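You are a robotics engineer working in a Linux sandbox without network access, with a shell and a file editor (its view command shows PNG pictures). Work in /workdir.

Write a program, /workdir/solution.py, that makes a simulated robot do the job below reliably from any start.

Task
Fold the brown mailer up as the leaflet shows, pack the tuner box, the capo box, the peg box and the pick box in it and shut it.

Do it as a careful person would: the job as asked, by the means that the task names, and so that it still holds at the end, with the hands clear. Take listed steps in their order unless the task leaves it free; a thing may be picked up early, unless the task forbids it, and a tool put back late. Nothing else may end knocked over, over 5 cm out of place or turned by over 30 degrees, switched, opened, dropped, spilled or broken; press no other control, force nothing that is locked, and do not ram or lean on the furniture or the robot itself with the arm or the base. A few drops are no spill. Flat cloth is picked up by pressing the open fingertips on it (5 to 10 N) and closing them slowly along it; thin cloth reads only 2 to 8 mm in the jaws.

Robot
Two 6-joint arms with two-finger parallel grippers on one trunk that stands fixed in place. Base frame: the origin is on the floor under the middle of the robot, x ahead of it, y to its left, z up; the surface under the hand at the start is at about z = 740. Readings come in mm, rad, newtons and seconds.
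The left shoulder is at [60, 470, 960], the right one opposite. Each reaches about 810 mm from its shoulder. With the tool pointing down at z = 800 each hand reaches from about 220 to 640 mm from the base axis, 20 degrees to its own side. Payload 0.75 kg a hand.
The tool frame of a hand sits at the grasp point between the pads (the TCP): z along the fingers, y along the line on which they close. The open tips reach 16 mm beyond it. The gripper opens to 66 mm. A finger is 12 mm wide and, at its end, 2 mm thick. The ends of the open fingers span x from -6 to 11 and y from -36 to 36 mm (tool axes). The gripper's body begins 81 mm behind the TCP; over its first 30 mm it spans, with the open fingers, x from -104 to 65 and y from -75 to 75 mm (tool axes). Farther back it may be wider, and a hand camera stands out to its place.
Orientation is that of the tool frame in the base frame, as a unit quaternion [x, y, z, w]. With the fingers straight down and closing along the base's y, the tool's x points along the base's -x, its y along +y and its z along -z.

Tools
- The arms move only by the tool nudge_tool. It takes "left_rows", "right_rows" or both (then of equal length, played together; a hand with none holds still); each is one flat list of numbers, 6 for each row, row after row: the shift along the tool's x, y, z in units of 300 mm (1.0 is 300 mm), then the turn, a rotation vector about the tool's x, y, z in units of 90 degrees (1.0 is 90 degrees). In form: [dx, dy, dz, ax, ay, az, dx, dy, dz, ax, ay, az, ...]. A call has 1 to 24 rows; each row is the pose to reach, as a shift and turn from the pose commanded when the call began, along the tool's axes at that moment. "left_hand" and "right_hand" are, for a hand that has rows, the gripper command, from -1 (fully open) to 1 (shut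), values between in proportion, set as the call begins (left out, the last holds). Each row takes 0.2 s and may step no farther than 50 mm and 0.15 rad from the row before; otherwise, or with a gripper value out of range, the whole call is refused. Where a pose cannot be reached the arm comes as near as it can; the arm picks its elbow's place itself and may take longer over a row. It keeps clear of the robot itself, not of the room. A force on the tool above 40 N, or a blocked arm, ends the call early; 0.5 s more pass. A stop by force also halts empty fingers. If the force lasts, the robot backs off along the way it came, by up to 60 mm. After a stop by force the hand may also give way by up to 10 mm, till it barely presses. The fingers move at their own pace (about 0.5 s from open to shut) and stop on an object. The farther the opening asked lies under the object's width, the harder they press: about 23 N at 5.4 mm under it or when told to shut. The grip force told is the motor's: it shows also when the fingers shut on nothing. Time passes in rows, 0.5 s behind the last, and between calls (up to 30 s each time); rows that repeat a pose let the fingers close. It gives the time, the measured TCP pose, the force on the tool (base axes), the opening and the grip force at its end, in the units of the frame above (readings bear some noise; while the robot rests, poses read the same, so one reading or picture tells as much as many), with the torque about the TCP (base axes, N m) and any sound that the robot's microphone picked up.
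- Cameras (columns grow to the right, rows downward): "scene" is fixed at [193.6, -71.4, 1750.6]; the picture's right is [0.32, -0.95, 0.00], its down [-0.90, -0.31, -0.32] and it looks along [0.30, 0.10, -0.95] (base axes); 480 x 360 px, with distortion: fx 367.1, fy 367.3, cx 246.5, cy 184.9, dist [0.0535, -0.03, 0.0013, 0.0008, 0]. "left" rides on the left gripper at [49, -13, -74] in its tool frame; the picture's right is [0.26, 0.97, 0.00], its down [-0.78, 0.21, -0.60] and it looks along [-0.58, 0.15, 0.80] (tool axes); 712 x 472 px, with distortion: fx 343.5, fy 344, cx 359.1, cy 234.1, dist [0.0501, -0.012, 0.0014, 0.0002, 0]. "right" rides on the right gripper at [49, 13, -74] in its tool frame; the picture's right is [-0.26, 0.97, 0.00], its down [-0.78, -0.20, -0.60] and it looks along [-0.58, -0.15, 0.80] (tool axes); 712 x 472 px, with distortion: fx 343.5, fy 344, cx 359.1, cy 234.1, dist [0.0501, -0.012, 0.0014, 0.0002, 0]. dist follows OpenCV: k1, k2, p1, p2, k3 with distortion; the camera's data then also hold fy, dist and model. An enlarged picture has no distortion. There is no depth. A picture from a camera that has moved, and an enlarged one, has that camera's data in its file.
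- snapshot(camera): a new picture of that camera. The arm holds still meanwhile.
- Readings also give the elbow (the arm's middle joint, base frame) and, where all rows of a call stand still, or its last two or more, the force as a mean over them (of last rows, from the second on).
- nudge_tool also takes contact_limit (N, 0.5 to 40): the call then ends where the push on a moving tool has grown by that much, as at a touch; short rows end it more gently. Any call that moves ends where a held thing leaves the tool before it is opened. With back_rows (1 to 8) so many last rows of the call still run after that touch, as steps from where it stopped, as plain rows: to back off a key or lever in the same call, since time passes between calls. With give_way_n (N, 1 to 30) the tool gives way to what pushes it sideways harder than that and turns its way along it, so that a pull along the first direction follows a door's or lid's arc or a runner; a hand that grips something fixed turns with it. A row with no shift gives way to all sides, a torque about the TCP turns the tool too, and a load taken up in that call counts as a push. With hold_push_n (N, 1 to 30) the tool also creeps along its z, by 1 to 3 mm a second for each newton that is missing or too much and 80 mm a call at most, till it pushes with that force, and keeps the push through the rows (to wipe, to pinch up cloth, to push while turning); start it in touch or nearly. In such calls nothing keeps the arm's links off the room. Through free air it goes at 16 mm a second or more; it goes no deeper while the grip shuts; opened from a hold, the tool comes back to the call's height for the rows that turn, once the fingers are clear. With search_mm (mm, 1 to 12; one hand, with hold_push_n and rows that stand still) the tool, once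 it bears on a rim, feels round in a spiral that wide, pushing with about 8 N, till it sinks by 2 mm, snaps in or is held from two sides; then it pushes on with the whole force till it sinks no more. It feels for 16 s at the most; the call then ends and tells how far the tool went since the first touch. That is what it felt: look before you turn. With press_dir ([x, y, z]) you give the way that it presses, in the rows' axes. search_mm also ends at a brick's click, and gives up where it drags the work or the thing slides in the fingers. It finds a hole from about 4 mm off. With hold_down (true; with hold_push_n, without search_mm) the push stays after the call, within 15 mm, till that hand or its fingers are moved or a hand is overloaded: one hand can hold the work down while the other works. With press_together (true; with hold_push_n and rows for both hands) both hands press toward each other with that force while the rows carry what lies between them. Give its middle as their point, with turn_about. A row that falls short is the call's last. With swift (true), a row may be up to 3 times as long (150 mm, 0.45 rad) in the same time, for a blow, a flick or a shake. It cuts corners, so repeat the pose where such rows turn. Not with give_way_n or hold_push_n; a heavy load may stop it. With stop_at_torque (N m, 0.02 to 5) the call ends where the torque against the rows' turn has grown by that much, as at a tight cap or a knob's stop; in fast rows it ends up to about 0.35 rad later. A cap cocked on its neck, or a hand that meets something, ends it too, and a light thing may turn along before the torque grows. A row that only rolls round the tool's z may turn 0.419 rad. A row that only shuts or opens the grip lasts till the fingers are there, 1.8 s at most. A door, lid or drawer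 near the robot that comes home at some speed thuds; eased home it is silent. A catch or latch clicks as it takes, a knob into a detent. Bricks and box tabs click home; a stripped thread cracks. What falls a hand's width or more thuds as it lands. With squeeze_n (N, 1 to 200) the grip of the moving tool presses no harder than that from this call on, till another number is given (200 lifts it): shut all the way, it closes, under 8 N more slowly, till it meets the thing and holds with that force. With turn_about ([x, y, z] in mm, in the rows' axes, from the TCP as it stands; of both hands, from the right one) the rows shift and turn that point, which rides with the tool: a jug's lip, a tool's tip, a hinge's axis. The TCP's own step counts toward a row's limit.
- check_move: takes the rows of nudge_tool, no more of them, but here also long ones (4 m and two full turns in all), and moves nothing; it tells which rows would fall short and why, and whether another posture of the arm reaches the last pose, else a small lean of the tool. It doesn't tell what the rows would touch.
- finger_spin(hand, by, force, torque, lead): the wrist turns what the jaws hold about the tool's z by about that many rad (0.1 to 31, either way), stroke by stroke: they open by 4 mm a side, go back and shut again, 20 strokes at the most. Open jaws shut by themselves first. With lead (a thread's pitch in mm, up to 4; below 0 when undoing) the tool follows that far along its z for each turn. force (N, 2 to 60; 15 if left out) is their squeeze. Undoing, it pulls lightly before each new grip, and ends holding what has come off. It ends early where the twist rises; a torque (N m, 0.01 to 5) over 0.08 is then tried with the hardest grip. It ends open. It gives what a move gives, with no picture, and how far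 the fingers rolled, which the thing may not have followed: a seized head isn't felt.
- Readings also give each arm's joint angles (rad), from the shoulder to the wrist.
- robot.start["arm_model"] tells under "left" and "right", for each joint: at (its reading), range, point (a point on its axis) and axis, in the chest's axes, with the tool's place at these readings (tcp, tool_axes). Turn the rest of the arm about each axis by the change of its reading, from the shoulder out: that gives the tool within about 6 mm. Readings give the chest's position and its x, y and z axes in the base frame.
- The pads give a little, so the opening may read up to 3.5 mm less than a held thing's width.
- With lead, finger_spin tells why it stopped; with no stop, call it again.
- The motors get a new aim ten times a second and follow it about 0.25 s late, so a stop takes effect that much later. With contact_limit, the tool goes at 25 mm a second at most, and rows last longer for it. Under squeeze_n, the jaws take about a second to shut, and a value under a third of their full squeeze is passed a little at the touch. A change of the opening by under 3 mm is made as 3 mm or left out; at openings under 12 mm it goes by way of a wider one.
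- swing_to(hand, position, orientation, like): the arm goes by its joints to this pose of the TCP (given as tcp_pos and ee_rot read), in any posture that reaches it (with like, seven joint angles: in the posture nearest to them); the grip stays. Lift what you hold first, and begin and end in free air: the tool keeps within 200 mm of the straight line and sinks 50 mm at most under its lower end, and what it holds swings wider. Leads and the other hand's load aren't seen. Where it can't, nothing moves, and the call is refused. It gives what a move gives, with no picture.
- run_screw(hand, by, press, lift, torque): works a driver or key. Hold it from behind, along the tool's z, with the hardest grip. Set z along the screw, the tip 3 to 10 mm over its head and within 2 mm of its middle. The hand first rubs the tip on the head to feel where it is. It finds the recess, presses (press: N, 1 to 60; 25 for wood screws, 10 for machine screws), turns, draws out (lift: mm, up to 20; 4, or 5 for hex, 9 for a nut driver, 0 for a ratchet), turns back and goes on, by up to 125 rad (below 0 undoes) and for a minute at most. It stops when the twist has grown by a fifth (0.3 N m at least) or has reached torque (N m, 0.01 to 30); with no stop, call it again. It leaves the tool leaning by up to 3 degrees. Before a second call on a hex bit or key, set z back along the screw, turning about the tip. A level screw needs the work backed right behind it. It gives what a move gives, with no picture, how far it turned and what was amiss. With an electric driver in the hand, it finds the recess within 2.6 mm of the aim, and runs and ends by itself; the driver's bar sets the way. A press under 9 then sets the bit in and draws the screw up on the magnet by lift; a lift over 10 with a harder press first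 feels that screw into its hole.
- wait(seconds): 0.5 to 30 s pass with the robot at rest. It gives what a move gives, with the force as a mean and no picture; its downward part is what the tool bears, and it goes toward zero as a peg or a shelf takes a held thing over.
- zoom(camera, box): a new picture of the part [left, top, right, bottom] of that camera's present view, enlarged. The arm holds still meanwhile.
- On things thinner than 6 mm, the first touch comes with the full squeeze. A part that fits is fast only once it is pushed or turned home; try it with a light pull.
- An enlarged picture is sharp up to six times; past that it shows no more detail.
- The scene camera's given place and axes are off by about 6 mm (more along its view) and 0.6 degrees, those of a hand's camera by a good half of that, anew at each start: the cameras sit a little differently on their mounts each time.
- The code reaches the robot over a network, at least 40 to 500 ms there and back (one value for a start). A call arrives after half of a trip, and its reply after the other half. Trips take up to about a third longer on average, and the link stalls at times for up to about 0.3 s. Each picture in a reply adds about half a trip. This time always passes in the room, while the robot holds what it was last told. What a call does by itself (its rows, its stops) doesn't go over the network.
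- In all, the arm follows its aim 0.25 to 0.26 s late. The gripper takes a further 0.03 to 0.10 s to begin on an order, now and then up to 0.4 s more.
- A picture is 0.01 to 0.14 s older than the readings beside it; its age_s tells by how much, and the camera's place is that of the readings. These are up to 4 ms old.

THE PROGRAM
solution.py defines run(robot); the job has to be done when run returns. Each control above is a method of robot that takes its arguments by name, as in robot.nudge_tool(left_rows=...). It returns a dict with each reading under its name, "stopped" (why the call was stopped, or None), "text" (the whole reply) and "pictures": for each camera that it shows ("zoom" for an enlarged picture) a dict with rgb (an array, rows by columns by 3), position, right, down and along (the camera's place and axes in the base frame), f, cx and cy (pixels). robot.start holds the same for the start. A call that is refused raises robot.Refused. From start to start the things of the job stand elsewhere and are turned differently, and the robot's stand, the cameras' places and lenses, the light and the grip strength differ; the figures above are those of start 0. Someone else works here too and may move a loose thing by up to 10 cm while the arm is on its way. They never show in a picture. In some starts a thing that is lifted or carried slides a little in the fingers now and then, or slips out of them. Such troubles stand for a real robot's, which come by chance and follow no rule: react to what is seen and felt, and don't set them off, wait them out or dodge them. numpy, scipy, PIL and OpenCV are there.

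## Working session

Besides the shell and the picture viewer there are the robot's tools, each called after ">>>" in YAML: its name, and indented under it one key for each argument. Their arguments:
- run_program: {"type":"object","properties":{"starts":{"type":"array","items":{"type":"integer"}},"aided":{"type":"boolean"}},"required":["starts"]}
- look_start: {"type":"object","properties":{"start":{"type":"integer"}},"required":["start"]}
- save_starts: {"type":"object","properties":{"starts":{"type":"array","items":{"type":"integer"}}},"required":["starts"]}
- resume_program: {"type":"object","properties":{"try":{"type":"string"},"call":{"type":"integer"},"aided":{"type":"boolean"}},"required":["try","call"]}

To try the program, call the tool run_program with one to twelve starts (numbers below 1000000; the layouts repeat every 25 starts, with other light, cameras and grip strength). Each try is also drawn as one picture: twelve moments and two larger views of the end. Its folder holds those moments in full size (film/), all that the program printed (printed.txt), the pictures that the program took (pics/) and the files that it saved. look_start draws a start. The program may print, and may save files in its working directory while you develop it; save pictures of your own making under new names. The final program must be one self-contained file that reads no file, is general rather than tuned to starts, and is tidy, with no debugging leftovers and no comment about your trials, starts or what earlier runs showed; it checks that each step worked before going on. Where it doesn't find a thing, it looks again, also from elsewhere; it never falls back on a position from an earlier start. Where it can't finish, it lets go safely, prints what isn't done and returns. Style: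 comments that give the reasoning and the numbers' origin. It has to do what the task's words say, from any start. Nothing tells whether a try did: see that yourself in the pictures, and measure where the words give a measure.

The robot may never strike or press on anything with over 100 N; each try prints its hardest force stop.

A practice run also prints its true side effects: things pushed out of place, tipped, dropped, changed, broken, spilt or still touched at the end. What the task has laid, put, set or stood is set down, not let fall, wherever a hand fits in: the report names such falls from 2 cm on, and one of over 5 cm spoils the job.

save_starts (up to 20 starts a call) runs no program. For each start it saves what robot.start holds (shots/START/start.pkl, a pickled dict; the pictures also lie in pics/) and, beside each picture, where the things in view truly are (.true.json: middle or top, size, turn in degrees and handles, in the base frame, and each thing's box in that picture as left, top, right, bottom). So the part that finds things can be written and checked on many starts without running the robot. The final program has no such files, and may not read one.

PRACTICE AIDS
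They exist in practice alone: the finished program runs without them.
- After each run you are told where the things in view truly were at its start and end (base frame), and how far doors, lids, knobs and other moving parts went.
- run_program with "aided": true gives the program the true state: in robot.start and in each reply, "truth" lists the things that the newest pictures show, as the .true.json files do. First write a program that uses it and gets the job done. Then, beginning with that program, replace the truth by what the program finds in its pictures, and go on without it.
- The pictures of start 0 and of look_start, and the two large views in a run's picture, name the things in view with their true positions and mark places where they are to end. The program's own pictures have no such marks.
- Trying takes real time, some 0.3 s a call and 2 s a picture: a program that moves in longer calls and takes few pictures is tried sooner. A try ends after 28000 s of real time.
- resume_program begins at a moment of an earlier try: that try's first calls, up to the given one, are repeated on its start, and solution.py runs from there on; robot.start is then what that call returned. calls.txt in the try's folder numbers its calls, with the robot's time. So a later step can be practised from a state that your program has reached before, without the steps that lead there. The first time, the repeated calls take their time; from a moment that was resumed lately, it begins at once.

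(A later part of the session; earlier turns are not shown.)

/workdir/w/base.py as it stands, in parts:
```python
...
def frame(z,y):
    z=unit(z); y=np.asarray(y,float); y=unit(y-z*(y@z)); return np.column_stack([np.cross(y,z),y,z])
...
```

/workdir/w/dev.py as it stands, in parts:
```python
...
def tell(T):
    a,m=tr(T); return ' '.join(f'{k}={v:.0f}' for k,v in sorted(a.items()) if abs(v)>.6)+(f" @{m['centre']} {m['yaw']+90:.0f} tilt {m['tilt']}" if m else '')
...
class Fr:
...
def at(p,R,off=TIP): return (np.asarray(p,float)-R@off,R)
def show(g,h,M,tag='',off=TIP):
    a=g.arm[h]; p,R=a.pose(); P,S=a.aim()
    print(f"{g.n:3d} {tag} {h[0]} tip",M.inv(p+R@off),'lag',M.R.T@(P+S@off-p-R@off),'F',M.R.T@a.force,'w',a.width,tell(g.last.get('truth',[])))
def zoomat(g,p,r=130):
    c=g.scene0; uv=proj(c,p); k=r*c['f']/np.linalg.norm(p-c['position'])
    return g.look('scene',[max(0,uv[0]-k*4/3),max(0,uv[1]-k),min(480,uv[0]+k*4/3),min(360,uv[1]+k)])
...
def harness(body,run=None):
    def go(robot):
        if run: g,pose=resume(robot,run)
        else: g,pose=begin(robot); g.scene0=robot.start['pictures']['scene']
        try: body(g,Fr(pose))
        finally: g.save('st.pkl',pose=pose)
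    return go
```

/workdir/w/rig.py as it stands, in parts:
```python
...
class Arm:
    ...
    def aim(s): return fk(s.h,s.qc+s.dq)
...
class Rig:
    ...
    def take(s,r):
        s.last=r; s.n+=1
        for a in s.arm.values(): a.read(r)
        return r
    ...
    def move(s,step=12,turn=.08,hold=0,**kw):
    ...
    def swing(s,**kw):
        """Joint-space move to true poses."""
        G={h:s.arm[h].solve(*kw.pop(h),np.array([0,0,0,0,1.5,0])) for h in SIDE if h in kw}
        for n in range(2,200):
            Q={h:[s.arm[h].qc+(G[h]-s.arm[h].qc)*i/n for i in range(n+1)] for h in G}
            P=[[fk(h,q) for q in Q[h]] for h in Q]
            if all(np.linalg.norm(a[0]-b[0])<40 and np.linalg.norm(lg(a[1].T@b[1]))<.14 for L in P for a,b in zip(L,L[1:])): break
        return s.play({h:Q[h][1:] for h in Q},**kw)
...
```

```bash
cd /workdir; cat > solution.py <<'E'
import sys,os
sys.path.insert(0,'/workdir/w')
from dev import *
def body(g,M):
    M=Fr(M.pose+[3,0,0]); U,V=M.U,M.V
    th=np.radians(33); H=frame(-V*np.cos(th)-Z*np.sin(th),-Z); o=np.array([2.5,34,16])
    def end(a,b,c,d=0):
        a,b,c=np.radians(np.cumsum([a,b,c])); p=np.array([93.3,1.3])+sum(l*np.array([np.cos(t),np.sin(t)]) for l,t in((57.1,a),(6.6,b),(54.3+d,c)))
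        return at(M(0,*p),H,o)
    def mv(*w,**k): g.move(left=list(w),step=6,**k); show(g,'left',M,off=o)
    for a in (20,25,30,35,40,45): mv(end(a,a,a,-4))
    zoomat(g,M(0,150,0))
    p=g.L.aim()[0]
    mv((p+40*Z,None)); g.r.wait(seconds=2); zoomat(g,M(0,150,0)); print(tell(g.seen))
    g.r.wait(seconds=20); zoomat(g,M(0,150,0)); print(tell(g.seen))
run=harness(body,'009_start18')
E
```

```text
(no output)
```

>>> resume_program:
  try: "runs/009_start18"
  call: 13
  aided: true

```text
start 18: the program ran to its end; ended at 61 s after 12 calls; force stops 0; side effects: starter box is still touched; picture: runs/010_start18/film.png
truly, at the start (base frame, mm): brown mailer middle [335.0, 63.0, 741.0], turned -85.0 degrees; tuner box middle [410.0, 318.0, 750.0], turned -73.0 degrees; brown mailer inside top [339.0, 63.0, 743.0], turned -85.0 degrees; capo box middle [515.0, 324.0, 749.0], turned -103.0 degrees; peg box middle [667.0, -271.0, 750.0], turned -94.0 degrees; pick box middle [432.0, -187.0, 749.0], turned -87.0 degrees; brown mailer left lid wing middle [491.0, 181.0, 741.0], turned to 0.0 degrees (shut 90.0, open 0.0); brown mailer left back ear middle [406.0, 185.0, 741.0], turned to 0.0 degrees (shut 90.0, open 0.0); brown mailer right wall top middle [349.0, -90.0, 741.0], turned to 0.0 degrees (shut 90.0, open 0.0); brown mailer right inner wall middle [352.0, -121.0, 741.0], turned to 0.0 degrees (shut 90.0, open 0.0); brown mailer right outer wall middle [346.0, -59.0, 741.0], turned to -0.0 degrees (shut 90.0, open 0.0); brown mailer left inner wall middle [317.0, 247.0, 741.0], turned to 0.0 degrees (shut 90.0, open 0.0); brown mailer right front ear middle [263.0, -59.0, 741.0], turned to -0.0 degrees (shut 90.0, open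 0.0); brown mailer left wall top middle [320.0, 216.0, 741.0], turned to 0.0 degrees (shut 90.0, open 0.0); brown mailer right back ear middle [428.0, -43.0, 741.0], turned to 0.0 degrees (shut 90.0, open 0.0); brown mailer left outer wall middle [323.0, 184.0, 741.0], turned to -0.0 degrees (shut 90.0, open 0.0)
truly, at the end (base frame, mm): brown mailer middle [339.0, 64.0, 741.0], turned -85.0 degrees; tuner box middle [410.0, 318.0, 750.0], turned -73.0 degrees; brown mailer inside top [343.0, 65.0, 743.0], turned -85.0 degrees; capo box middle [515.0, 324.0, 749.0], turned -103.0 degrees; peg box middle [667.0, -271.0, 750.0], turned -94.0 degrees; pick box middle [432.0, -187.0, 749.0], turned -87.0 degrees; brown mailer back wall middle [423.0, 71.0, 741.0], turned to 0.0 degrees (shut 90.0, open 0.0); brown mailer right outer wall middle [349.0, -57.0, 742.0], turned to 0.3 degrees (shut 90.0, open 0.0); brown mailer front wall middle [256.0, 58.0, 742.0], turned to 0.1 degrees (shut 90.0, open 0.0); brown mailer right back ear middle [431.0, -43.0, 742.0], turned to 0.0 degrees (shut 90.0, open 0.0); brown mailer right front ear middle [266.0, -56.0, 742.0], turned to 0.0 degrees (shut 90.0, open 0.0); brown mailer right wall top middle [351.0, -89.0, 742.0], turned to -0.0 degrees (shut 90.0, open 0.0); brown mailer right inner wall middle [354.0, -120.0, 742.0], turned to -0.0 degrees (shut 90.0, open 0.0); brown mailer left outer wall middle [329.0, 186.0, 742.0], turned to 0.0 degrees (shut 90.0, open 0.0); brown mailer lid middle [505.0, 78.0, 742.0], turned to -0.0 degrees (shut 90.0, open 0.0); brown mailer left back ear middle [412.0, 185.0, 742.0], turned to 0.0 degrees (shut 90.0, open 0.0)
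truly, parts that move: brown mailer left lid wing turns from 90 (shut) to 0 (open) degrees: 0 at the start, 0 to 0 on the way, 0 at the end; brown mailer left back ear turns from 90 (shut) to 0 (open) degrees: 0 at the start, 0 to 0 on the way, 0 at the end; brown mailer right wall top turns from 90 (shut) to 0 (open) degrees: 0 at the start, 0 to 0 on the way, -0 at the end; brown mailer right inner wall turns from 90 (shut) to 0 (open) degrees: 0 at the start, 0 to 0 on the way, -0 at the end; brown mailer right outer wall turns from 90 (shut) to 0 (open) degrees: -0 at the start, -0 to 0.4 on the way, 0.3 at the end; brown mailer left inner wall turns from 90 (shut) to 0 (open) degrees: 0 at the start, -1.6 to 14.4 on the way, -1.6 at the end; brown mailer right front ear turns from 90 (shut) to 0 (open) degrees: -0 at the start, -0 to -0 on the way, 0 at the end; brown mailer left wall top turns from 90 (shut) to 0 (open) degrees: 0 at the start, 0 to 15.1 on the way, 2.6 at the end
 14  l tip [ -2.  178.3  65.1] lag [ 2.  -1.1  3.6] F [-1.1  0.5 -3.7] w 65.9 inL=-2 topL=3 @[339.0, 64.0, 741.0] 5 tilt 0
 15  l tip [ -2.7 164.   73.9] lag [ 2.7 -1.7  5.2] F [-1.9  0.8 -7.2] w 65.9 inL=-2 topL=3 @[339.0, 64.0, 741.0] 5 tilt 0
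 16  l tip [ -3.5 147.2  81.6] lag [ 3.5 -1.2  4.3] F [-0.6  1.4 -5.3] w 65.9 inL=-2 topL=3 @[339.0, 64.0, 741.0] 5 tilt 0
 17  l tip [ -0.9 131.2  87. ] lag [ 0.9 -1.8  1.9] F [-2.9  2.4 -0.6] w 65.9 inL=-2 topL=3 @[339.0, 64.0, 741.0] 5 tilt 0
 18  l tip [ -0.5 114.6  89.9] lag [ 0.5 -1.6 -1.9] F [-4.5  4.6  2.5] w 65.9 inL=-2 topL=3 @[339.0, 64.0, 741.0] 5 tilt 0
 19  l tip [  0.1 100.2  85.5] lag [-0.1 -2.  -1.6] F [-3.5  3.8  2.4] w 65.9 topL=3 @[339.0, 64.0, 741.0] 5 tilt 0
 21  l tip [ -1.2 101.2 116.6] lag [ 1.2 -3.1  7.2] F [-0.2  0.2 -5.6] w 65.9 topL=3 @[339.0, 64.0, 741.0] 5 tilt 0
topL=3 @[339.0, 64.0, 741.0] 5 tilt 0
 @[339.0, 64.0, 741.0] 5 tilt 0
```

```bash
cd /workdir; cat > solution.py <<'E'
import sys,os
sys.path.insert(0,'/workdir/w')
from dev import *
def body(g,M):
    U,V=M.U,M.V
    D=frame(-Z+.6*V+.3*U,V)
    g.swing(right=at(M(80,-20,60),D),right_hand=1)
    g.move(right=[at(M(80,-20,-9),D)]); show(g,'right',M)
    th=np.radians(35); H=frame(-V*np.cos(th)-Z*np.sin(th),-Z); o=np.array([2.5,33,16])
    def mv(*w,**k): g.move(left=list(w),step=5,**k); show(g,'left',M,off=o)
    def arc(a,r=45): a=np.radians(a); return at(M(78,90+r*np.cos(a),1.3+r*np.sin(a)),H,o)
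    def see(): zoomat(g,M(80,100,20),90); print(tell(g.seen))
    g.swing(left=at(M(78,155,120),H,o))
    mv(at(M(78,150,-2),H,o)); mv(at(M(78,137,-2),H,o))
    mv(arc(10),arc(20)); mv(arc(30),arc(40)); mv(arc(50),arc(60)); see()
    mv(arc(60,60)); see(); mv(arc(30,65),arc(4,65),arc(4,35))
    for a in (75,90,105,120):
        mv(*[arc(b,35) for b in range(15,a+1,15)]); see(); mv(*[arc(b,35) for b in range(a,10,-15)]); see()
run=harness(body)
E
```

```text
(no output)
```

>>> run_program:
  starts: [18]
  aided: true

```text
start 18: the program ran to its end; ended at 60 s after 30 calls; force stops 0; side effects: starter box back is still touched; picture: runs/011_start18/film.png
truly, at the start (base frame, mm): brown mailer middle [335.0, 63.0, 741.0], turned -85.0 degrees; tuner box middle [410.0, 318.0, 750.0], turned -73.0 degrees; brown mailer inside top [339.0, 63.0, 743.0], turned -85.0 degrees; capo box middle [515.0, 324.0, 749.0], turned -103.0 degrees; peg box middle [667.0, -271.0, 750.0], turned -94.0 degrees; pick box middle [432.0, -187.0, 749.0], turned -87.0 degrees; brown mailer left lid wing middle [491.0, 181.0, 741.0], turned to 0.0 degrees (shut 90.0, open 0.0); brown mailer left back ear middle [406.0, 185.0, 741.0], turned to 0.0 degrees (shut 90.0, open 0.0); brown mailer right wall top middle [349.0, -90.0, 741.0], turned to 0.0 degrees (shut 90.0, open 0.0); brown mailer right inner wall middle [352.0, -121.0, 741.0], turned to 0.0 degrees (shut 90.0, open 0.0); brown mailer right outer wall middle [346.0, -59.0, 741.0], turned to -0.0 degrees (shut 90.0, open 0.0); brown mailer left inner wall middle [317.0, 247.0, 741.0], turned to 0.0 degrees (shut 90.0, open 0.0); brown mailer right front ear middle [263.0, -59.0, 741.0],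 turned to -0.0 degrees (shut 90.0, open 0.0); brown mailer left wall top middle [320.0, 216.0, 741.0], turned to 0.0 degrees (shut 90.0, open 0.0); brown mailer right back ear middle [428.0, -43.0, 741.0], turned to 0.0 degrees (shut 90.0, open 0.0); brown mailer left outer wall middle [323.0, 184.0, 741.0], turned to -0.0 degrees (shut 90.0, open 0.0)
truly, at the end (base frame, mm): brown mailer middle [343.0, 69.0, 742.0], turned -86.0 degrees; tuner box middle [411.0, 316.0, 750.0], turned -73.0 degrees; brown mailer inside top [347.0, 69.0, 743.0], turned -86.0 degrees; capo box middle [515.0, 324.0, 749.0], turned -103.0 degrees; peg box middle [667.0, -271.0, 750.0], turned -94.0 degrees; brown mailer left back ear middle [418.0, 175.0, 763.0], turned to 62.6 degrees (shut 90.0, open 0.0); brown mailer back wall middle [427.0, 75.0, 741.0], turned to 0.0 degrees (shut 90.0, open 0.0); brown mailer right back ear middle [433.0, -40.0, 742.0], turned to 0.1 degrees (shut 90.0, open 0.0); brown mailer left outer wall middle [334.0, 190.0, 742.0], turned to 0.0 degrees (shut 90.0, open 0.0); brown mailer lid middle [509.0, 80.0, 742.0], turned to 0.0 degrees (shut 90.0, open 0.0); brown mailer left wall top middle [332.0, 222.0, 742.0], turned to -0.0 degrees (shut 90.0, open 0.0); brown mailer left lid wing middle [502.0, 183.0, 742.0], turned to 0.1 degrees (shut 90.0, open 0.0); brown mailer left inner wall middle [330.0, 253.0, 742.0], turned to -0.0 degrees (shut 90.0, open 0.0); brown mailer right lid wing middle [517.0, -22.0, 742.0], turned to 0.0 degrees (shut 90.0, open 0.0); brown mailer right outer wall middle [352.0, -53.0, 742.0], turned to 0.0 degrees (shut 90.0, open 0.0); brown mailer right wall top middle [354.0, -85.0, 742.0], turned to -0.0 degrees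 (shut 90.0, open 0.0)
truly, parts that move: brown mailer left lid wing turns from 90 (shut) to 0 (open) degrees: 0 at the start, 0 to 0.1 on the way, 0.1 at the end; brown mailer left back ear turns from 90 (shut) to 0 (open) degrees: 0 at the start, 0 to 117.8 on the way, 62.6 at the end; brown mailer right wall top turns from 90 (shut) to 0 (open) degrees: 0 at the start, 0 to 0 on the way, -0 at the end; brown mailer right inner wall turns from 90 (shut) to 0 (open) degrees: 0 at the start, 0 to 0 on the way, 0 at the end; brown mailer right outer wall turns from 90 (shut) to 0 (open) degrees: -0 at the start, -0 to -0 on the way, 0 at the end; brown mailer left inner wall turns from 90 (shut) to 0 (open) degrees: 0 at the start, 0 to 0 on the way, -0 at the end; brown mailer right front ear turns from 90 (shut) to 0 (open) degrees: -0 at the start, -0 to -0 on the way, -0 at the end; brown mailer left wall top turns from 90 (shut) to 0 (open) degrees: 0 at the start, 0 to 0 on the way, -0 at the end
  3  r tip [ 83.3 -17.7   5. ] lag [ -3.3  -2.3 -14. ] F [-7.  -7.4 12.7] w 0.0  @[337.0, 67.0, 742.0] 5 tilt 0
  6  l tip [ 79.9 149.1   2.6] lag [-1.9  0.9 -4.6] F [-4.4  1.2  8.1] w 65.1  @[338.0, 68.0, 742.0] 5 tilt 0
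  7  l tip [ 81.7 144.2   1.7] lag [-3.7 -7.2 -3.7] F [-8.2  9.7 12.1] w 65.9  @[339.0, 68.0, 742.0] 5 tilt 0
  8  l tip [ 82.9 143.4   8.1] lag [ -4.9 -11.1   8.6] F [ 2.9  5.1 -7.4] w 65.9 earBL=7 @[339.0, 68.0, 742.0] 5 tilt 0
  9  l tip [ 84.7 138.8  22.4] lag [ -6.7 -14.3   7.8] F [-1.1  8.5 -3.4] w 65.9 earBL=24 @[340.0, 68.0, 742.0] 4 tilt 0
 10  l tip [ 87.  128.2  35.7] lag [ -9.  -15.7   4.6] F [-3.5 12.9  5. ] w 65.9 earBL=42 @[342.0, 67.0, 742.0] 4 tilt 0
earBL=42 @[342.0, 67.0, 742.0] 4 tilt 0
 12  l tip [ 79.6 118.7  47.7] lag [-1.6  1.3  5.5] F [ 5.  -3.3 -6.6] w 65.9 earBL=18 @[342.0, 68.0, 742.0] 4 tilt 0
earBL=18 @[342.0, 68.0, 742.0] 4 tilt 0
 14  l tip [ 78.8 125.7   7.1] lag [-0.8 -0.8 -3.3] F [-4.1  2.2  4.4] w 65.9 earBL=19 @[342.0, 68.0, 742.0] 4 tilt 0
 15  l tip [ 76.8 106.4  26.2] lag [ 1.2 -7.3  8.9] F [-1.4  3.2 -5.4] w 65.9 earBL=64 @[343.0, 68.0, 742.0] 4 tilt 0
earBL=64 @[343.0, 68.0, 742.0] 4 tilt 0
 17  l tip [ 82.4 121.1  15.4] lag [-4.4  2.7 -5.1] F [ 0.7 -1.5  2.9] w 65.9 earBL=32 @[343.0, 68.0, 742.0] 4 tilt 0
earBL=32 @[343.0, 68.0, 742.0] 4 tilt 0
 19  l tip [76.7 96.  27.6] lag [ 1.3 -6.   8.7] F [-1.1  1.9 -3.6] w 65.9 earBL=84 @[343.0, 68.0, 742.0] 4 tilt 0
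earBL=84 @[343.0, 68.0, 742.0] 4 tilt 0
 21  l tip [ 82.3 120.   15.5] lag [-4.3  3.8 -5.2] F [ 1.  -1.7  2.9] w 65.9 earBL=43 @[343.0, 68.0, 742.0] 4 tilt 0
earBL=43 @[343.0, 68.0, 742.0] 4 tilt 0
 23  l tip [78.5 84.9 32.9] lag [-0.5 -3.9  2.2] F [-3.   4.4 -0.1] w 65.9 earBL=105 @[343.0, 68.0, 742.0] 4 tilt 0
earBL=105 @[343.0, 68.0, 742.0] 4 tilt 0
 25  l tip [ 83.2 120.9  16.1] lag [-5.2  2.9 -5.8] F [ 1.4 -1.7  3.4] w 65.9 earBL=54 @[343.0, 68.0, 742.0] 4 tilt 0
earBL=54 @[343.0, 68.0, 742.0] 4 tilt 0
 27  l tip [80.2 76.  34.3] lag [-2.2 -3.5 -2.7] F [-4.4  4.9  5.1] w 65.9 earBL=118 @[343.0, 68.0, 742.0] 4 tilt 0
earBL=118 @[343.0, 68.0, 742.0] 4 tilt 0
 29  l tip [ 82.4 120.9  14.8] lag [-4.4  2.9 -4.5] F [ 1.  -0.7  2.4] w 65.9 earBL=63 @[343.0, 69.0, 742.0] 4 tilt 0
earBL=63 @[343.0, 69.0, 742.0] 4 tilt 0
```

```bash
cd /workdir
cat > solution.py <<'E'
import sys,os
sys.path.insert(0,'/workdir/w')
from dev import *
def body(g,M):
    M=Fr(M.pose+[6,3,-.02]); U,V=M.U,M.V
    th=np.radians(35); H=frame(-V*np.cos(th)-Z*np.sin(th),-Z); o=np.array([2.5,33,16])
    def mv(*w,**k): g.move(left=list(w),step=12,**k); show(g,'left',M,off=o)
    def arc(a,r=45): a=np.radians(a); return at(M(78,90+r*np.cos(a),1.3+r*np.sin(a)),H,o)
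    def cyc(a,t=0,r=35):
        mv(*[arc(b,r) for b in list(range(60,a,15))+[a]])
        if t: g.take(g.r.wait(seconds=t)); show(g,'left',M,off=o)
        mv(*[arc(b,r) for b in list(range(a,45,-15))])
    cyc(120);cyc(120);cyc(120,25)
    g.take(g.r.wait(seconds=25)); show(g,'left',M,off=o)
    cyc(145);cyc(165);cyc(180);zoomat(g,M(80,100,20),90); cyc(195); cyc(195,20)
    g.take(g.r.wait(seconds=25)); show(g,'left',M,off=o)
run=harness(body,'011_start18')
E
```

```text
(no output)
```

>>> resume_program:
  try: "runs/011_start18"
  call: 29
  aided: true

```text
start 18: the program ran to its end; ended at 196 s after 21 calls; force stops 0; side effects: starter box back is still touched; picture: runs/012_start18/film.png
truly, at the start (base frame, mm): brown mailer middle [335.0, 63.0, 741.0], turned -85.0 degrees; tuner box middle [410.0, 318.0, 750.0], turned -73.0 degrees; brown mailer inside top [339.0, 63.0, 743.0], turned -85.0 degrees; capo box middle [515.0, 324.0, 749.0], turned -103.0 degrees; peg box middle [667.0, -271.0, 750.0], turned -94.0 degrees; pick box middle [432.0, -187.0, 749.0], turned -87.0 degrees; brown mailer left lid wing middle [491.0, 181.0, 741.0], turned to 0.0 degrees (shut 90.0, open 0.0); brown mailer left back ear middle [406.0, 185.0, 741.0], turned to 0.0 degrees (shut 90.0, open 0.0); brown mailer right wall top middle [349.0, -90.0, 741.0], turned to 0.0 degrees (shut 90.0, open 0.0); brown mailer right inner wall middle [352.0, -121.0, 741.0], turned to 0.0 degrees (shut 90.0, open 0.0); brown mailer right outer wall middle [346.0, -59.0, 741.0], turned to -0.0 degrees (shut 90.0, open 0.0); brown mailer left inner wall middle [317.0, 247.0, 741.0], turned to 0.0 degrees (shut 90.0, open 0.0); brown mailer right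 front ear middle [263.0, -59.0, 741.0], turned to -0.0 degrees (shut 90.0, open 0.0); brown mailer left wall top middle [320.0, 216.0, 741.0], turned to 0.0 degrees (shut 90.0, open 0.0); brown mailer right back ear middle [428.0, -43.0, 741.0], turned to 0.0 degrees (shut 90.0, open 0.0); brown mailer left outer wall middle [323.0, 184.0, 741.0], turned to -0.0 degrees (shut 90.0, open 0.0)
truly, at the end (base frame, mm): brown mailer middle [340.0, 72.0, 742.0], turned -86.0 degrees; tuner box middle [411.0, 316.0, 750.0], turned -73.0 degrees; brown mailer inside top [344.0, 72.0, 743.0], turned -86.0 degrees; capo box middle [515.0, 324.0, 749.0], turned -103.0 degrees; peg box middle [667.0, -271.0, 750.0], turned -94.0 degrees; pick box middle [432.0, -187.0, 749.0], turned -87.0 degrees; brown mailer back wall middle [424.0, 78.0, 741.0], turned to 0.0 degrees (shut 90.0, open 0.0); brown mailer left back ear middle [417.0, 161.0, 765.0], turned to 103.7 degrees (shut 90.0, open 0.0); brown mailer right back ear middle [430.0, -37.0, 742.0], turned to 0.1 degrees (shut 90.0, open 0.0); brown mailer lid middle [506.0, 83.0, 742.0], turned to 0.0 degrees (shut 90.0, open 0.0); brown mailer left outer wall middle [332.0, 194.0, 742.0], turned to 0.0 degrees (shut 90.0, open 0.0); brown mailer left lid wing middle [500.0, 186.0, 742.0], turned to 0.2 degrees (shut 90.0, open 0.0); brown mailer right lid wing middle [514.0, -20.0, 742.0], turned to 0.1 degrees (shut 90.0, open 0.0); brown mailer left wall top middle [330.0, 226.0, 742.0], turned to -0.0 degrees (shut 90.0, open 0.0); brown mailer right outer wall middle [348.0, -50.0, 742.0], turned to 0.0 degrees (shut 90.0, open 0.0); brown mailer left inner wall middle [328.0, 257.0, 742.0], turned to -0.0 degrees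 (shut 90.0, open 0.0)
truly, parts that move: brown mailer left lid wing turns from 90 (shut) to 0 (open) degrees: 0 at the start, 0 to 0.2 on the way, 0.2 at the end; brown mailer left back ear turns from 90 (shut) to 0 (open) degrees: 0 at the start, 0 to 172 on the way, 103.7 at the end; brown mailer right wall top turns from 90 (shut) to 0 (open) degrees: 0 at the start, 0 to 0 on the way, -0 at the end; brown mailer right inner wall turns from 90 (shut) to 0 (open) degrees: 0 at the start, 0 to 0 on the way, 0 at the end; brown mailer right outer wall turns from 90 (shut) to 0 (open) degrees: -0 at the start, -0 to -0 on the way, 0 at the end; brown mailer left inner wall turns from 90 (shut) to 0 (open) degrees: 0 at the start, 0 to 0 on the way, -0 at the end; brown mailer right front ear turns from 90 (shut) to 0 (open) degrees: -0 at the start, -0 to -0 on the way, -0 at the end; brown mailer left wall top turns from 90 (shut) to 0 (open) degrees: 0 at the start, 0 to 0 on the way, -0 at the end
 30  l tip [79.2 74.8 34.5] lag [-1.2 -2.3 -2.9] F [-4.8  3.9  4.3] w 65.9 earBL=118 @[343.0, 69.0, 742.0] 4 tilt 0
 31  l tip [ 80.5 105.6  27.4] lag [-2.5  1.9  4.2] F [ 4.2 -3.5 -6.4] w 65.9 earBL=65 @[343.0, 69.0, 742.0] 4 tilt 0
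 32  l tip [79.7 75.4 33.9] lag [-1.7 -2.9 -2.3] F [-4.5  5.1  4.4] w 65.9 earBL=117 @[343.0, 69.0, 742.0] 4 tilt 0
 33  l tip [ 79.3 106.1  27.3] lag [-1.3  1.4  4.3] F [ 5.7 -2.4 -6.5] w 65.9 earBL=66 @[343.0, 69.0, 742.0] 4 tilt 0
 34  l tip [80.3 75.5 34.3] lag [-2.3 -3.  -2.7] F [-6.3  4.6  4.5] w 65.9 earBL=117 @[343.0, 69.0, 742.0] 4 tilt 0
 35  l tip [81.4 72.3 33.2] lag [-3.4  0.2 -1.6] F [-0.7  1.8  0.8] w 65.9 earBL=122 @[343.0, 69.0, 742.0] 4 tilt 0
 36  l tip [ 78.1 107.1  26.4] lag [-0.1  0.4  5.2] F [ 6.8 -3.5 -7.2] w 65.9 earBL=72 @[343.0, 69.0, 742.0] 4 tilt 0
 37  l tip [ 77.4 107.6  29.2] lag [ 0.6 -0.1  2.4] F [ 0.7 -1.2 -3. ] w 65.9 earBL=72 @[343.0, 69.0, 742.0] 4 tilt 0
 38  l tip [79.7 64.1 25. ] lag [-1.7 -2.8 -3.7] F [-4.9  4.5  4.4] w 65.9 earBL=141 @[343.0, 69.0, 742.0] 4 tilt 0
 39  l tip [ 79.3 108.5  26.3] lag [-1.3  1.6  3.7] F [ 5.3 -3.2 -4.6] w 65.9 earBL=78 @[343.0, 69.0, 742.0] 4 tilt 0
 40  l tip [79.2 57.2 12.9] lag [-1.2 -1.  -2.5] F [-5.8  4.4  4.8] w 65.9 earBL=164 @[343.0, 69.0, 742.0] 4 tilt 0
 41  l tip [ 79.7 106.2  27.9] lag [-1.7  1.3  3.7] F [ 6.  -2.7 -5.5] w 65.9 earBL=87 @[343.0, 69.0, 742.0] 4 tilt 0
 42  l tip [80.6 56.1  7.8] lag [-2.6 -1.1 -6.5] F [-8.9  7.7 12. ] w 65.1 earBL=172 @[343.0, 69.0, 742.0] 4 tilt 0
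 43  l tip [ 79.6 106.5  27.6] lag [-1.6  1.   4. ] F [ 5.6 -3.2 -6. ] w 65.9 earBL=94 @[343.0, 69.0, 742.0] 4 tilt 0
 45  l tip [82.  53.4  6.3] lag [ -4.    2.8 -14. ] F [-9.8 10.8 21.4] w 63.6 earBL=172 @[343.0, 69.0, 742.0] 4 tilt 0
 46  l tip [ 78.8 106.8  27.9] lag [-0.8  0.7  3.7] F [ 4.9 -3.4 -5.8] w 65.9 earBL=98 @[341.0, 71.0, 742.0] 4 tilt 0
 47  l tip [82.8 54.7  6.4] lag [ -4.8   1.5 -14.1] F [-11.2  12.7  23.2] w 63.6 earBL=172 @[342.0, 70.0, 742.0] 4 tilt 0
 48  l tip [83.8 53.8  6.5] lag [ -5.8   2.4 -14.3] F [-7.6 10.5 20. ] w 64.0 earBL=172 @[343.0, 70.0, 742.0] 4 tilt 0
 49  l tip [ 79.7 105.2  27.5] lag [-1.7  2.3  4.1] F [ 6.6 -3.5 -6.3] w 65.9 earBL=104 @[340.0, 72.0, 742.0] 4 tilt 0
 50  l tip [ 78.5 106.3  29.8] lag [-0.5  1.2  1.8] F [ 1.6 -1.4 -3. ] w 65.9 earBL=104 @[340.0, 72.0, 742.0] 4 tilt 0
```

```bash
cd /workdir; ls; ls w; wc -l w/*.py; cat solution.py
```

```text
pics
runs
shots
solution.py
start0
w
__pycache__
a.png
b.png
base.py
cache
dev.py
fits.pkl
flat.py
kin.py
m0.png
m1.png
m2.png
mo.py
model.py
mont.py
rig.py
t1.py
t2.py
top.py
   41 w/base.py
   45 w/dev.py
   68 w/flat.py
   31 w/kin.py
   14 w/mo.py
   49 w/model.py
   13 w/mont.py
  116 w/rig.py
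   22 w/t1.py
   29 w/t2.py
   26 w/top.py
  454 total
import sys,os
sys.path.insert(0,'/workdir/w')
from dev import *
def body(g,M):
    M=Fr(M.pose+[6,3,-.02]); U,V=M.U,M.V
    th=np.radians(35); H=frame(-V*np.cos(th)-Z*np.sin(th),-Z); o=np.array([2.5,33,16])
    def mv(*w,**k): g.move(left=list(w),step=12,**k); show(g,'left',M,off=o)
    def arc(a,r=45): a=np.radians(a); return at(M(78,90+r*np.cos(a),1.3+r*np.sin(a)),H,o)
    def cyc(a,t=0,r=35):
        mv(*[arc(b,r) for b in list(range(60,a,15))+[a]])
        if t: g.take(g.r.wait(seconds=t)); show(g,'left',M,off=o)
        mv(*[arc(b,r) for b in list(range(a,45,-15))])
    cyc(120);cyc(120);cyc(120,25)
    g.take(g.r.wait(seconds=25)); show(g,'left',M,off=o)
    cyc(145);cyc(165);cyc(180);zoomat(g,M(80,100,20),90); cyc(195); cyc(195,20)
    g.take(g.r.wait(seconds=25)); show(g,'left',M,off=o)
run=harness(body,'011_start18')
```

```bash
cd /workdir/w; cat base.py kin.py model.py flat.py
```

```text
import numpy as np, json, pickle, os, sys
from scipy.spatial.transform import Rotation as Rot
def rv(v): return Rot.from_rotvec(v).as_matrix()
def lg(R): return Rot.from_matrix(R).as_rotvec()
def unit(v): v=np.asarray(v,float); return v/np.linalg.norm(v)
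def frame(z,y):
    z=unit(z); y=np.asarray(y,float); y=unit(y-z*(y@z)); return np.column_stack([np.cross(y,z),y,z])
class Bot:
    def __init__(s,robot):
        s.r=robot; s.last=robot.start; s.log=[]
    def pose(s,h):
        return np.array(s.last[h+'_tcp_pos']),Rot.from_quat(s.last[h+'_ee_rot']).as_matrix()
    def rows(s,h,way,step=25,astep=0.1):
        p0,R0=s.pose(h); p,R=p0,R0; out=[]
        for q,Q in way:
            q=np.asarray(q,float); Q=R if Q is None else Q
            w=lg(R.T@Q); n=max(1,int(np.ceil(max(np.linalg.norm(q-p)/step,np.linalg.norm(w)/astep))))
            for i in range(1,n+1):
                out.append(list(R0.T@(p+(q-p)*i/n-p0)/300)+list(lg(R0.T@R@rv(w*i/n))/(np.pi/2)))
            p,R=q,Q
        return out
    def go(s,step=25,astep=0.12,**kw):
        a={}; rr={}
        for k,v in kw.items():
            if k in('left','right'): rr[k]=s.rows(k,v,step,astep)
            else: a[k]=v
        n=max(len(v) for v in rr.values())
        for h in rr: rr[h]+= [rr[h][-1]]*(n-len(rr[h]))
        for i in range(0,n,24):
            for h in rr:
                ch=rr[h][i:i+24]
                if i:
                    b=rr[h][i-1]; Rb=rv(np.array(b[3:])*np.pi/2)
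                    ch=[list(Rb.T@(np.array(c[:3])-b[:3]))+list(lg(Rb.T@rv(np.array(c[3:])*np.pi/2))/(np.pi/2)) for c in ch]
                a[h+'_rows']=[float(x) for r in ch for x in r]
            s.last=s.r.nudge_tool(**a)
            if s.last['stopped']: print('STOP',s.last['stopped']); break
        return s.last
    def show(s,h,tag=''):
        L=s.last
        print(tag,h,'t',L['t'],'p',L[h+'_tcp_pos'],'z',np.round(s.pose(h)[1][:,2],3),'F',L[h+'_wrist_force'],'w',L[h+'_width'],L[h+'_grip_force'])
import numpy as np
from base import rv,lg,unit,frame
SIDE={'left':1,'right':-1}
LO=np.array([-3.054,-1.815,0.035,-3.054,-1.832,-3.054]);HI=np.array([3.054,1.222,3.107,3.054,2.199,3.054])
def Rz(a): c,s=np.cos(a),np.sin(a); return np.array([[c,-s,0],[s,c,0],[0,0,1.]])
def Ry(a): c,s=np.cos(a),np.sin(a); return np.array([[c,0,s],[0,1.,0],[-s,0,c]])
def Rx(a): c,s=np.cos(a),np.sin(a); return np.array([[1.,0,0],[0,c,-s],[0,s,c]])
def chain(h,q):
    s=-SIDE[h]; S=np.array([60,470.*SIDE[h],960])
    R0=Rz(s*q[0]); R1=R0@Ry(q[1]); E=S+R1@[60,0,300]; R2=R1@Ry(q[2]); W=E+300*R2[:,2]
    R3=R2@Rz(s*q[3]); R4=R3@Ry(q[4]); R5=R4@Rz(s*q[5]); T=W+200*R5[:,2]
    return [S,S,E,E,W,W],[s*R0[:,2],R0[:,1],R0[:,1],s*R2[:,2],R3[:,1],s*R5[:,2]],T,R5
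def fk(h,q): return chain(h,q)[2:]
def jac(h,q):
    P,A,T,R=chain(h,q); return np.array([np.r_[np.cross(a,T-p),a] for p,a in zip(P,A)]).T
def wrap(a): return (a+np.pi)%(2*np.pi)-np.pi
def ik_all(h,p,R):
    s=-SIDE[h]; W=np.asarray(p)-200*R[:,2]-[60,470.*SIDE[h],960]
    r=np.hypot(W[0],W[1]); d=np.hypot(r,W[2]); a=np.hypot(60,300); o=np.arctan2(60,300)
    c=(d*d-a*a-300**2)/(2*a*300)
    if abs(c)>1: return []
    e=np.arccos(c); q1=np.arctan2(r,W[2])-np.arctan2(300*np.sin(e),a+300*np.cos(e))-o; q2=e+o
    q0=np.arctan2(W[1],W[0]); M=(Rz(q0)@Ry(q1+q2)).T@R
    b=np.arccos(np.clip(M[2,2],-1,1)); al=np.arctan2(M[1,2],M[0,2]); ga=np.arctan2(M[2,1],-M[2,0])
    return [np.array([s*q0,q1,q2,s*al,b,s*ga]),np.array([s*q0,q1,q2,wrap(s*al+np.pi),-b,wrap(s*ga+np.pi)])]
def margin(q): return float(min((q-LO).min(),(HI-q).min()))
def ik(h,p,R,near=None):
    S=[q for q in ik_all(h,p,R) if margin(q)>0]
    if not S: return None
    return S[0] if near is None else min(S,key=lambda q:np.abs(q-near).sum())
def joints(r,h): return np.delete(np.array(r[h+'_joint angles']),2)
import numpy as np, cv2
from base import rv,lg,unit
from kin import Rz
TH=2.6   # card thickness
TABLE=740.
def _mir(P,su,sv): return [(su*u,sv*v) for u,v in P]
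def _panels():
    T={}
    T['base']=(None,None,None,[(-55.5,-93.3),(55.5,-93.3),(55.5,93.3),(-55.5,93.3)])
    notch=[(-112+11*np.sin(a),11*np.cos(a)) for a in np.linspace(0,np.pi,5)]
    T['front']=('base',(-55.5,0),(0,1),[(-55.5,-90),(-55.5,90),(-112,90)]+notch+[(-112,-90)])
    T['back']=('base',(55.5,0),(0,-1),[(55.5,-90),(55.5,90),(112.3,90),(112.3,-90)])
    T['lid']=('back',(112.3,0),(0,-1),[(112.3,-82.1),(112.3,82.1),(218.5,82.1),(218.5,-82.1)])
    half=[(218.5,76.8),(249.5,76.8),(259.5,74.1),(266.8,66.8),(269.5,56.8)]
    T['flap']=('lid',(218.5,0),(0,-1),half+_mir(half[::-1],1,-1))
    ear=[(58.8,90),(58.8,137),(62,140.2),(94.5,140.2),(108,116),(110.5,90)]
    for n,s in (('L',1),('R',-1)):
        T['earB'+n]=('back',(0,90*s),(s,0),_mir(ear,1,s))
        T['earF'+n]=('front',(0,90*s),(s,0),_mir(ear,-1,s))
        T['out'+n]=('base',(0,93.3*s),(s,0),_mir([(-56.5,93.3),(56.5,93.3),(56.5,150.4),(-56.5,150.4)],1,s))
        T['top'+n]=('out'+n,(0,150.4*s),(s,0),_mir([(-53,150.4),(53,150.4),(52.6,157),(-52.6,157)],1,s))
        T['in'+n]=('top'+n,(0,157*s),(s,0),_mir([(-52.6,157),(52.6,157),(49.6,211.3),(-49.6,211.3)],1,s))
        T['wing'+n]=('lid',(0,82.1*s),(s,0),_mir([(114.8,82.1),(118,95),(128,108),(143,120),(160,129.2),(196,129.2),(212.5,82.1)],1,s))
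    return T
PANELS=_panels()
def place(pose,ang):
    """(R,t) per panel: flat coordinates (u,v,w from mid-plane) to world."""
    out={}
    for n,(par,p,ax,_) in PANELS.items():
        if par is None: out[n]=(Rz(pose[2]),np.array([pose[0],pose[1],TABLE+TH/2])); continue
        R,t=out[par]; H=rv(np.radians(ang.get(n,0.))*np.array([*ax,0.])); p=np.array([*p,0.])
        out[n]=(R@H,t+R@(p-H@p))
    return out
def proj(c,P):
    d=np.asarray(P,float)-np.array(c['position'])
    x=d@np.array(c['right']);y=d@np.array(c['down']);z=np.maximum(d@np.array(c['along']),1.)
    x=x/z;y=y/z
    if c.get('dist') is not None:
        k1,k2,p1,p2,k3=c['dist'];r2=np.minimum(x*x+y*y,3.)
        g=1+k1*r2+k2*r2*r2+k3*r2**3
        x,y=x*g+2*p1*x*y+p2*(r2+2*x*x),y*g+p1*(r2+2*y*y)+2*p2*x*y
    return np.stack([c['f']*x+c['cx'],c.get('fy',c['f'])*y+c['cy']],-1)
def draw(c,pose,ang,im=None,col=(255,0,0)):
    im=c['rgb'].copy() if im is None else im
    for n,(R,t) in place(pose,ang).items():
        P=np.array([(*p,0) for p in PANELS[n][3]]); P=np.vstack([P,P[:1]])
        P=np.vstack([np.linspace(a,b,6) for a,b in zip(P,P[1:])])
        cv2.polylines(im,[np.clip(proj(c,P@R.T+t)*8,-1e5,1e5).astype(np.int32)],False,col,1,cv2.LINE_AA,3)
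    return im
import numpy as np, cv2
from scipy.ndimage import map_coordinates
from model import *
def inside(P,poly):
    poly=np.asarray(poly); a=poly; b=np.roll(poly,-1,0); x=P[...,0,None]; y=P[...,1,None]
    c=((a[:,1]>y)!=(b[:,1]>y))&(x<(b[:,0]-a[:,0])*(y-a[:,1])/(b[:,1]-a[:,1]+1e-12)+a[:,0])
    return c.sum(-1)%2==1
def in_blank(P): return np.any([inside(P,v[3]) for v in PANELS.values()],0)
def outline(step=4.):
    P=[];N=[]
    for n,v in PANELS.items():
        Q=np.array(v[3],float)
        for a,b in zip(Q,np.roll(Q,-1,0)):
            L=np.linalg.norm(b-a)
            if L<6: continue
            t=(b-a)/L; m=np.array([t[1],-t[0]])
            if inside((a+b)/2+.3*m,Q): m=-m
            k=max(1,int((L-3)/step))
            for s in (np.arange(k)+.5)/k: P.append(a+t*(1.5+s*(L-3))); N.append(m)
    P=np.array(P);N=np.array(N); k=~(in_blank(P+N*1)|in_blank(P+N*5))
    P,N=list(P[k]),list(N[k])
    return np.array(P),np.array(N)
OP,ON=outline()
def features(rgb):
    f=cv2.GaussianBlur(rgb.astype(np.float32),(0,0),0.8); g=f.mean(2)
    lr=np.log((f[...,0]+4)/(f[...,2]+4)); hi=np.percentile(g,90)
    grey=(g>.6*hi)&(lr<np.percentile(lr[g>.6*hi],3)+.1)
    w=np.median(f[grey],0); f=f/w
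    brown=f[...,0]-f[...,2]
    dark=cv2.morphologyEx((f.mean(2)<.42).astype(np.uint8)&(brown<.07),cv2.MORPH_OPEN,np.ones((9,9),np.uint8))
    dark=cv2.dilate(dark,np.ones((7,7),np.uint8))
    return brown,dark,f
def samp(im,uv,c=0.): return map_coordinates(im,[uv[...,1],uv[...,0]],order=1,cval=c)
def moved(c,x):
    R=rv(x[3:]); d=dict(c); d['position']=np.array(c['position'])+x[:3]
    for k in('right','down','along'): d[k]=R@np.array(c[k])
    return d
def world(pose,P,w=TH): return np.c_[P,0*P[:,0]+w]@Rz(pose[2]).T+[pose[0],pose[1],TABLE]
def match(c,F,W,W2,r):
    brown,dark,f=F; uv=proj(c,W); n=proj(c,W2[1])-proj(c,W2[0]); t=n/np.linalg.norm(n,axis=1)[:,None]; n=np.c_[t[:,1],-t[:,0]]
    n*=np.sign(((proj(c,W2[2])-uv)*n).sum(1))[:,None]
    s=np.arange(-r-3,r+3.01,.5); L=uv[:,None]+s[None,:,None]*n[:,None]
    b=samp(brown,L,np.nan); b[samp(dark.astype(np.float32),L)>.1]=np.nan
    g=np.nan_to_num(b[:,4:-8]-b[:,8:-4],nan=0)*(b[:,12:]<.1)*(b[:,:-12]>.12)
    s=s[6:-6]; k=(g*(1-.3*(s/r)**2)).argmax(1); i=np.arange(len(k)); ok=(g[i,k]>.06)&(k>0)&(k<len(s)-1)
    k=np.clip(k,1,len(s)-2); a,m,e=g[i,k-1],g[i,k],g[i,k+1]
    d=s[k]+.5*np.clip((a-e)/(2*(a-2*m+e)-1e-9),-1,1)
    return uv+d[:,None]*n,n,ok
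def fit_cam(c,pose,coarse=True,radii=(20,12,8,5,4,4)):
    F=features(c['rgb']); T=np.c_[-ON[:,1],ON[:,0]]
    W=world(pose,OP); W2=[world(pose,OP-T),world(pose,OP+T),world(pose,OP+ON)]
    x=np.zeros(6)
    if coarse:
        m=np.clip(F[0]/.2,0,1)*2-1; m[F[1]>0]=0; m=cv2.GaussianBlur(m,(0,0),3)
        A=world(pose,OP-4*ON);B=world(pose,OP+4*ON);best=-1e9
        sh=np.stack(np.meshgrid(np.arange(-54,55,6),np.arange(-54,55,6)),-1).reshape(-1,1,2)
        for a in np.radians([-6,-4,-2,0,2,4,6]):
            d=moved(c,np.r_[0,0,0,a*np.array(c['along'])])
            sc=(samp(m,proj(d,A)+sh)-samp(m,proj(d,B)+sh)).sum(1); k=sc.argmax()
            if sc[k]>best: best=sc[k]; x[3:]=a*np.array(c['along'])+(sh[k,0,1]*np.array(c['right'])-sh[k,0,0]*np.array(c['down']))/c['f']*.85
    for r in radii:
        q,n,ok=match(moved(c,x),F,W,W2,r)
        for it in range(4):
            res=lambda x:((proj(moved(c,x),W[ok])-q[ok])*n[ok]).sum(1)
            e=res(x); h=np.array([.1]*3+[1e-4]*3); J=np.array([(res(x+np.eye(6)[j]*h[j])-e)/h[j] for j in range(6)]).T
            w=1/(1+(e/max(.7,r/6))**2); Pn=np.diag([1/15**2]*3+[1/.1**2]*3)
            H=J.T@(J*w[:,None])+Pn; x=x-np.linalg.solve(H,J.T@(w*e)+Pn@x)
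    return moved(c,x),dict(ok=ok,e=e,q=q,n=n,H=H,x=x)
```

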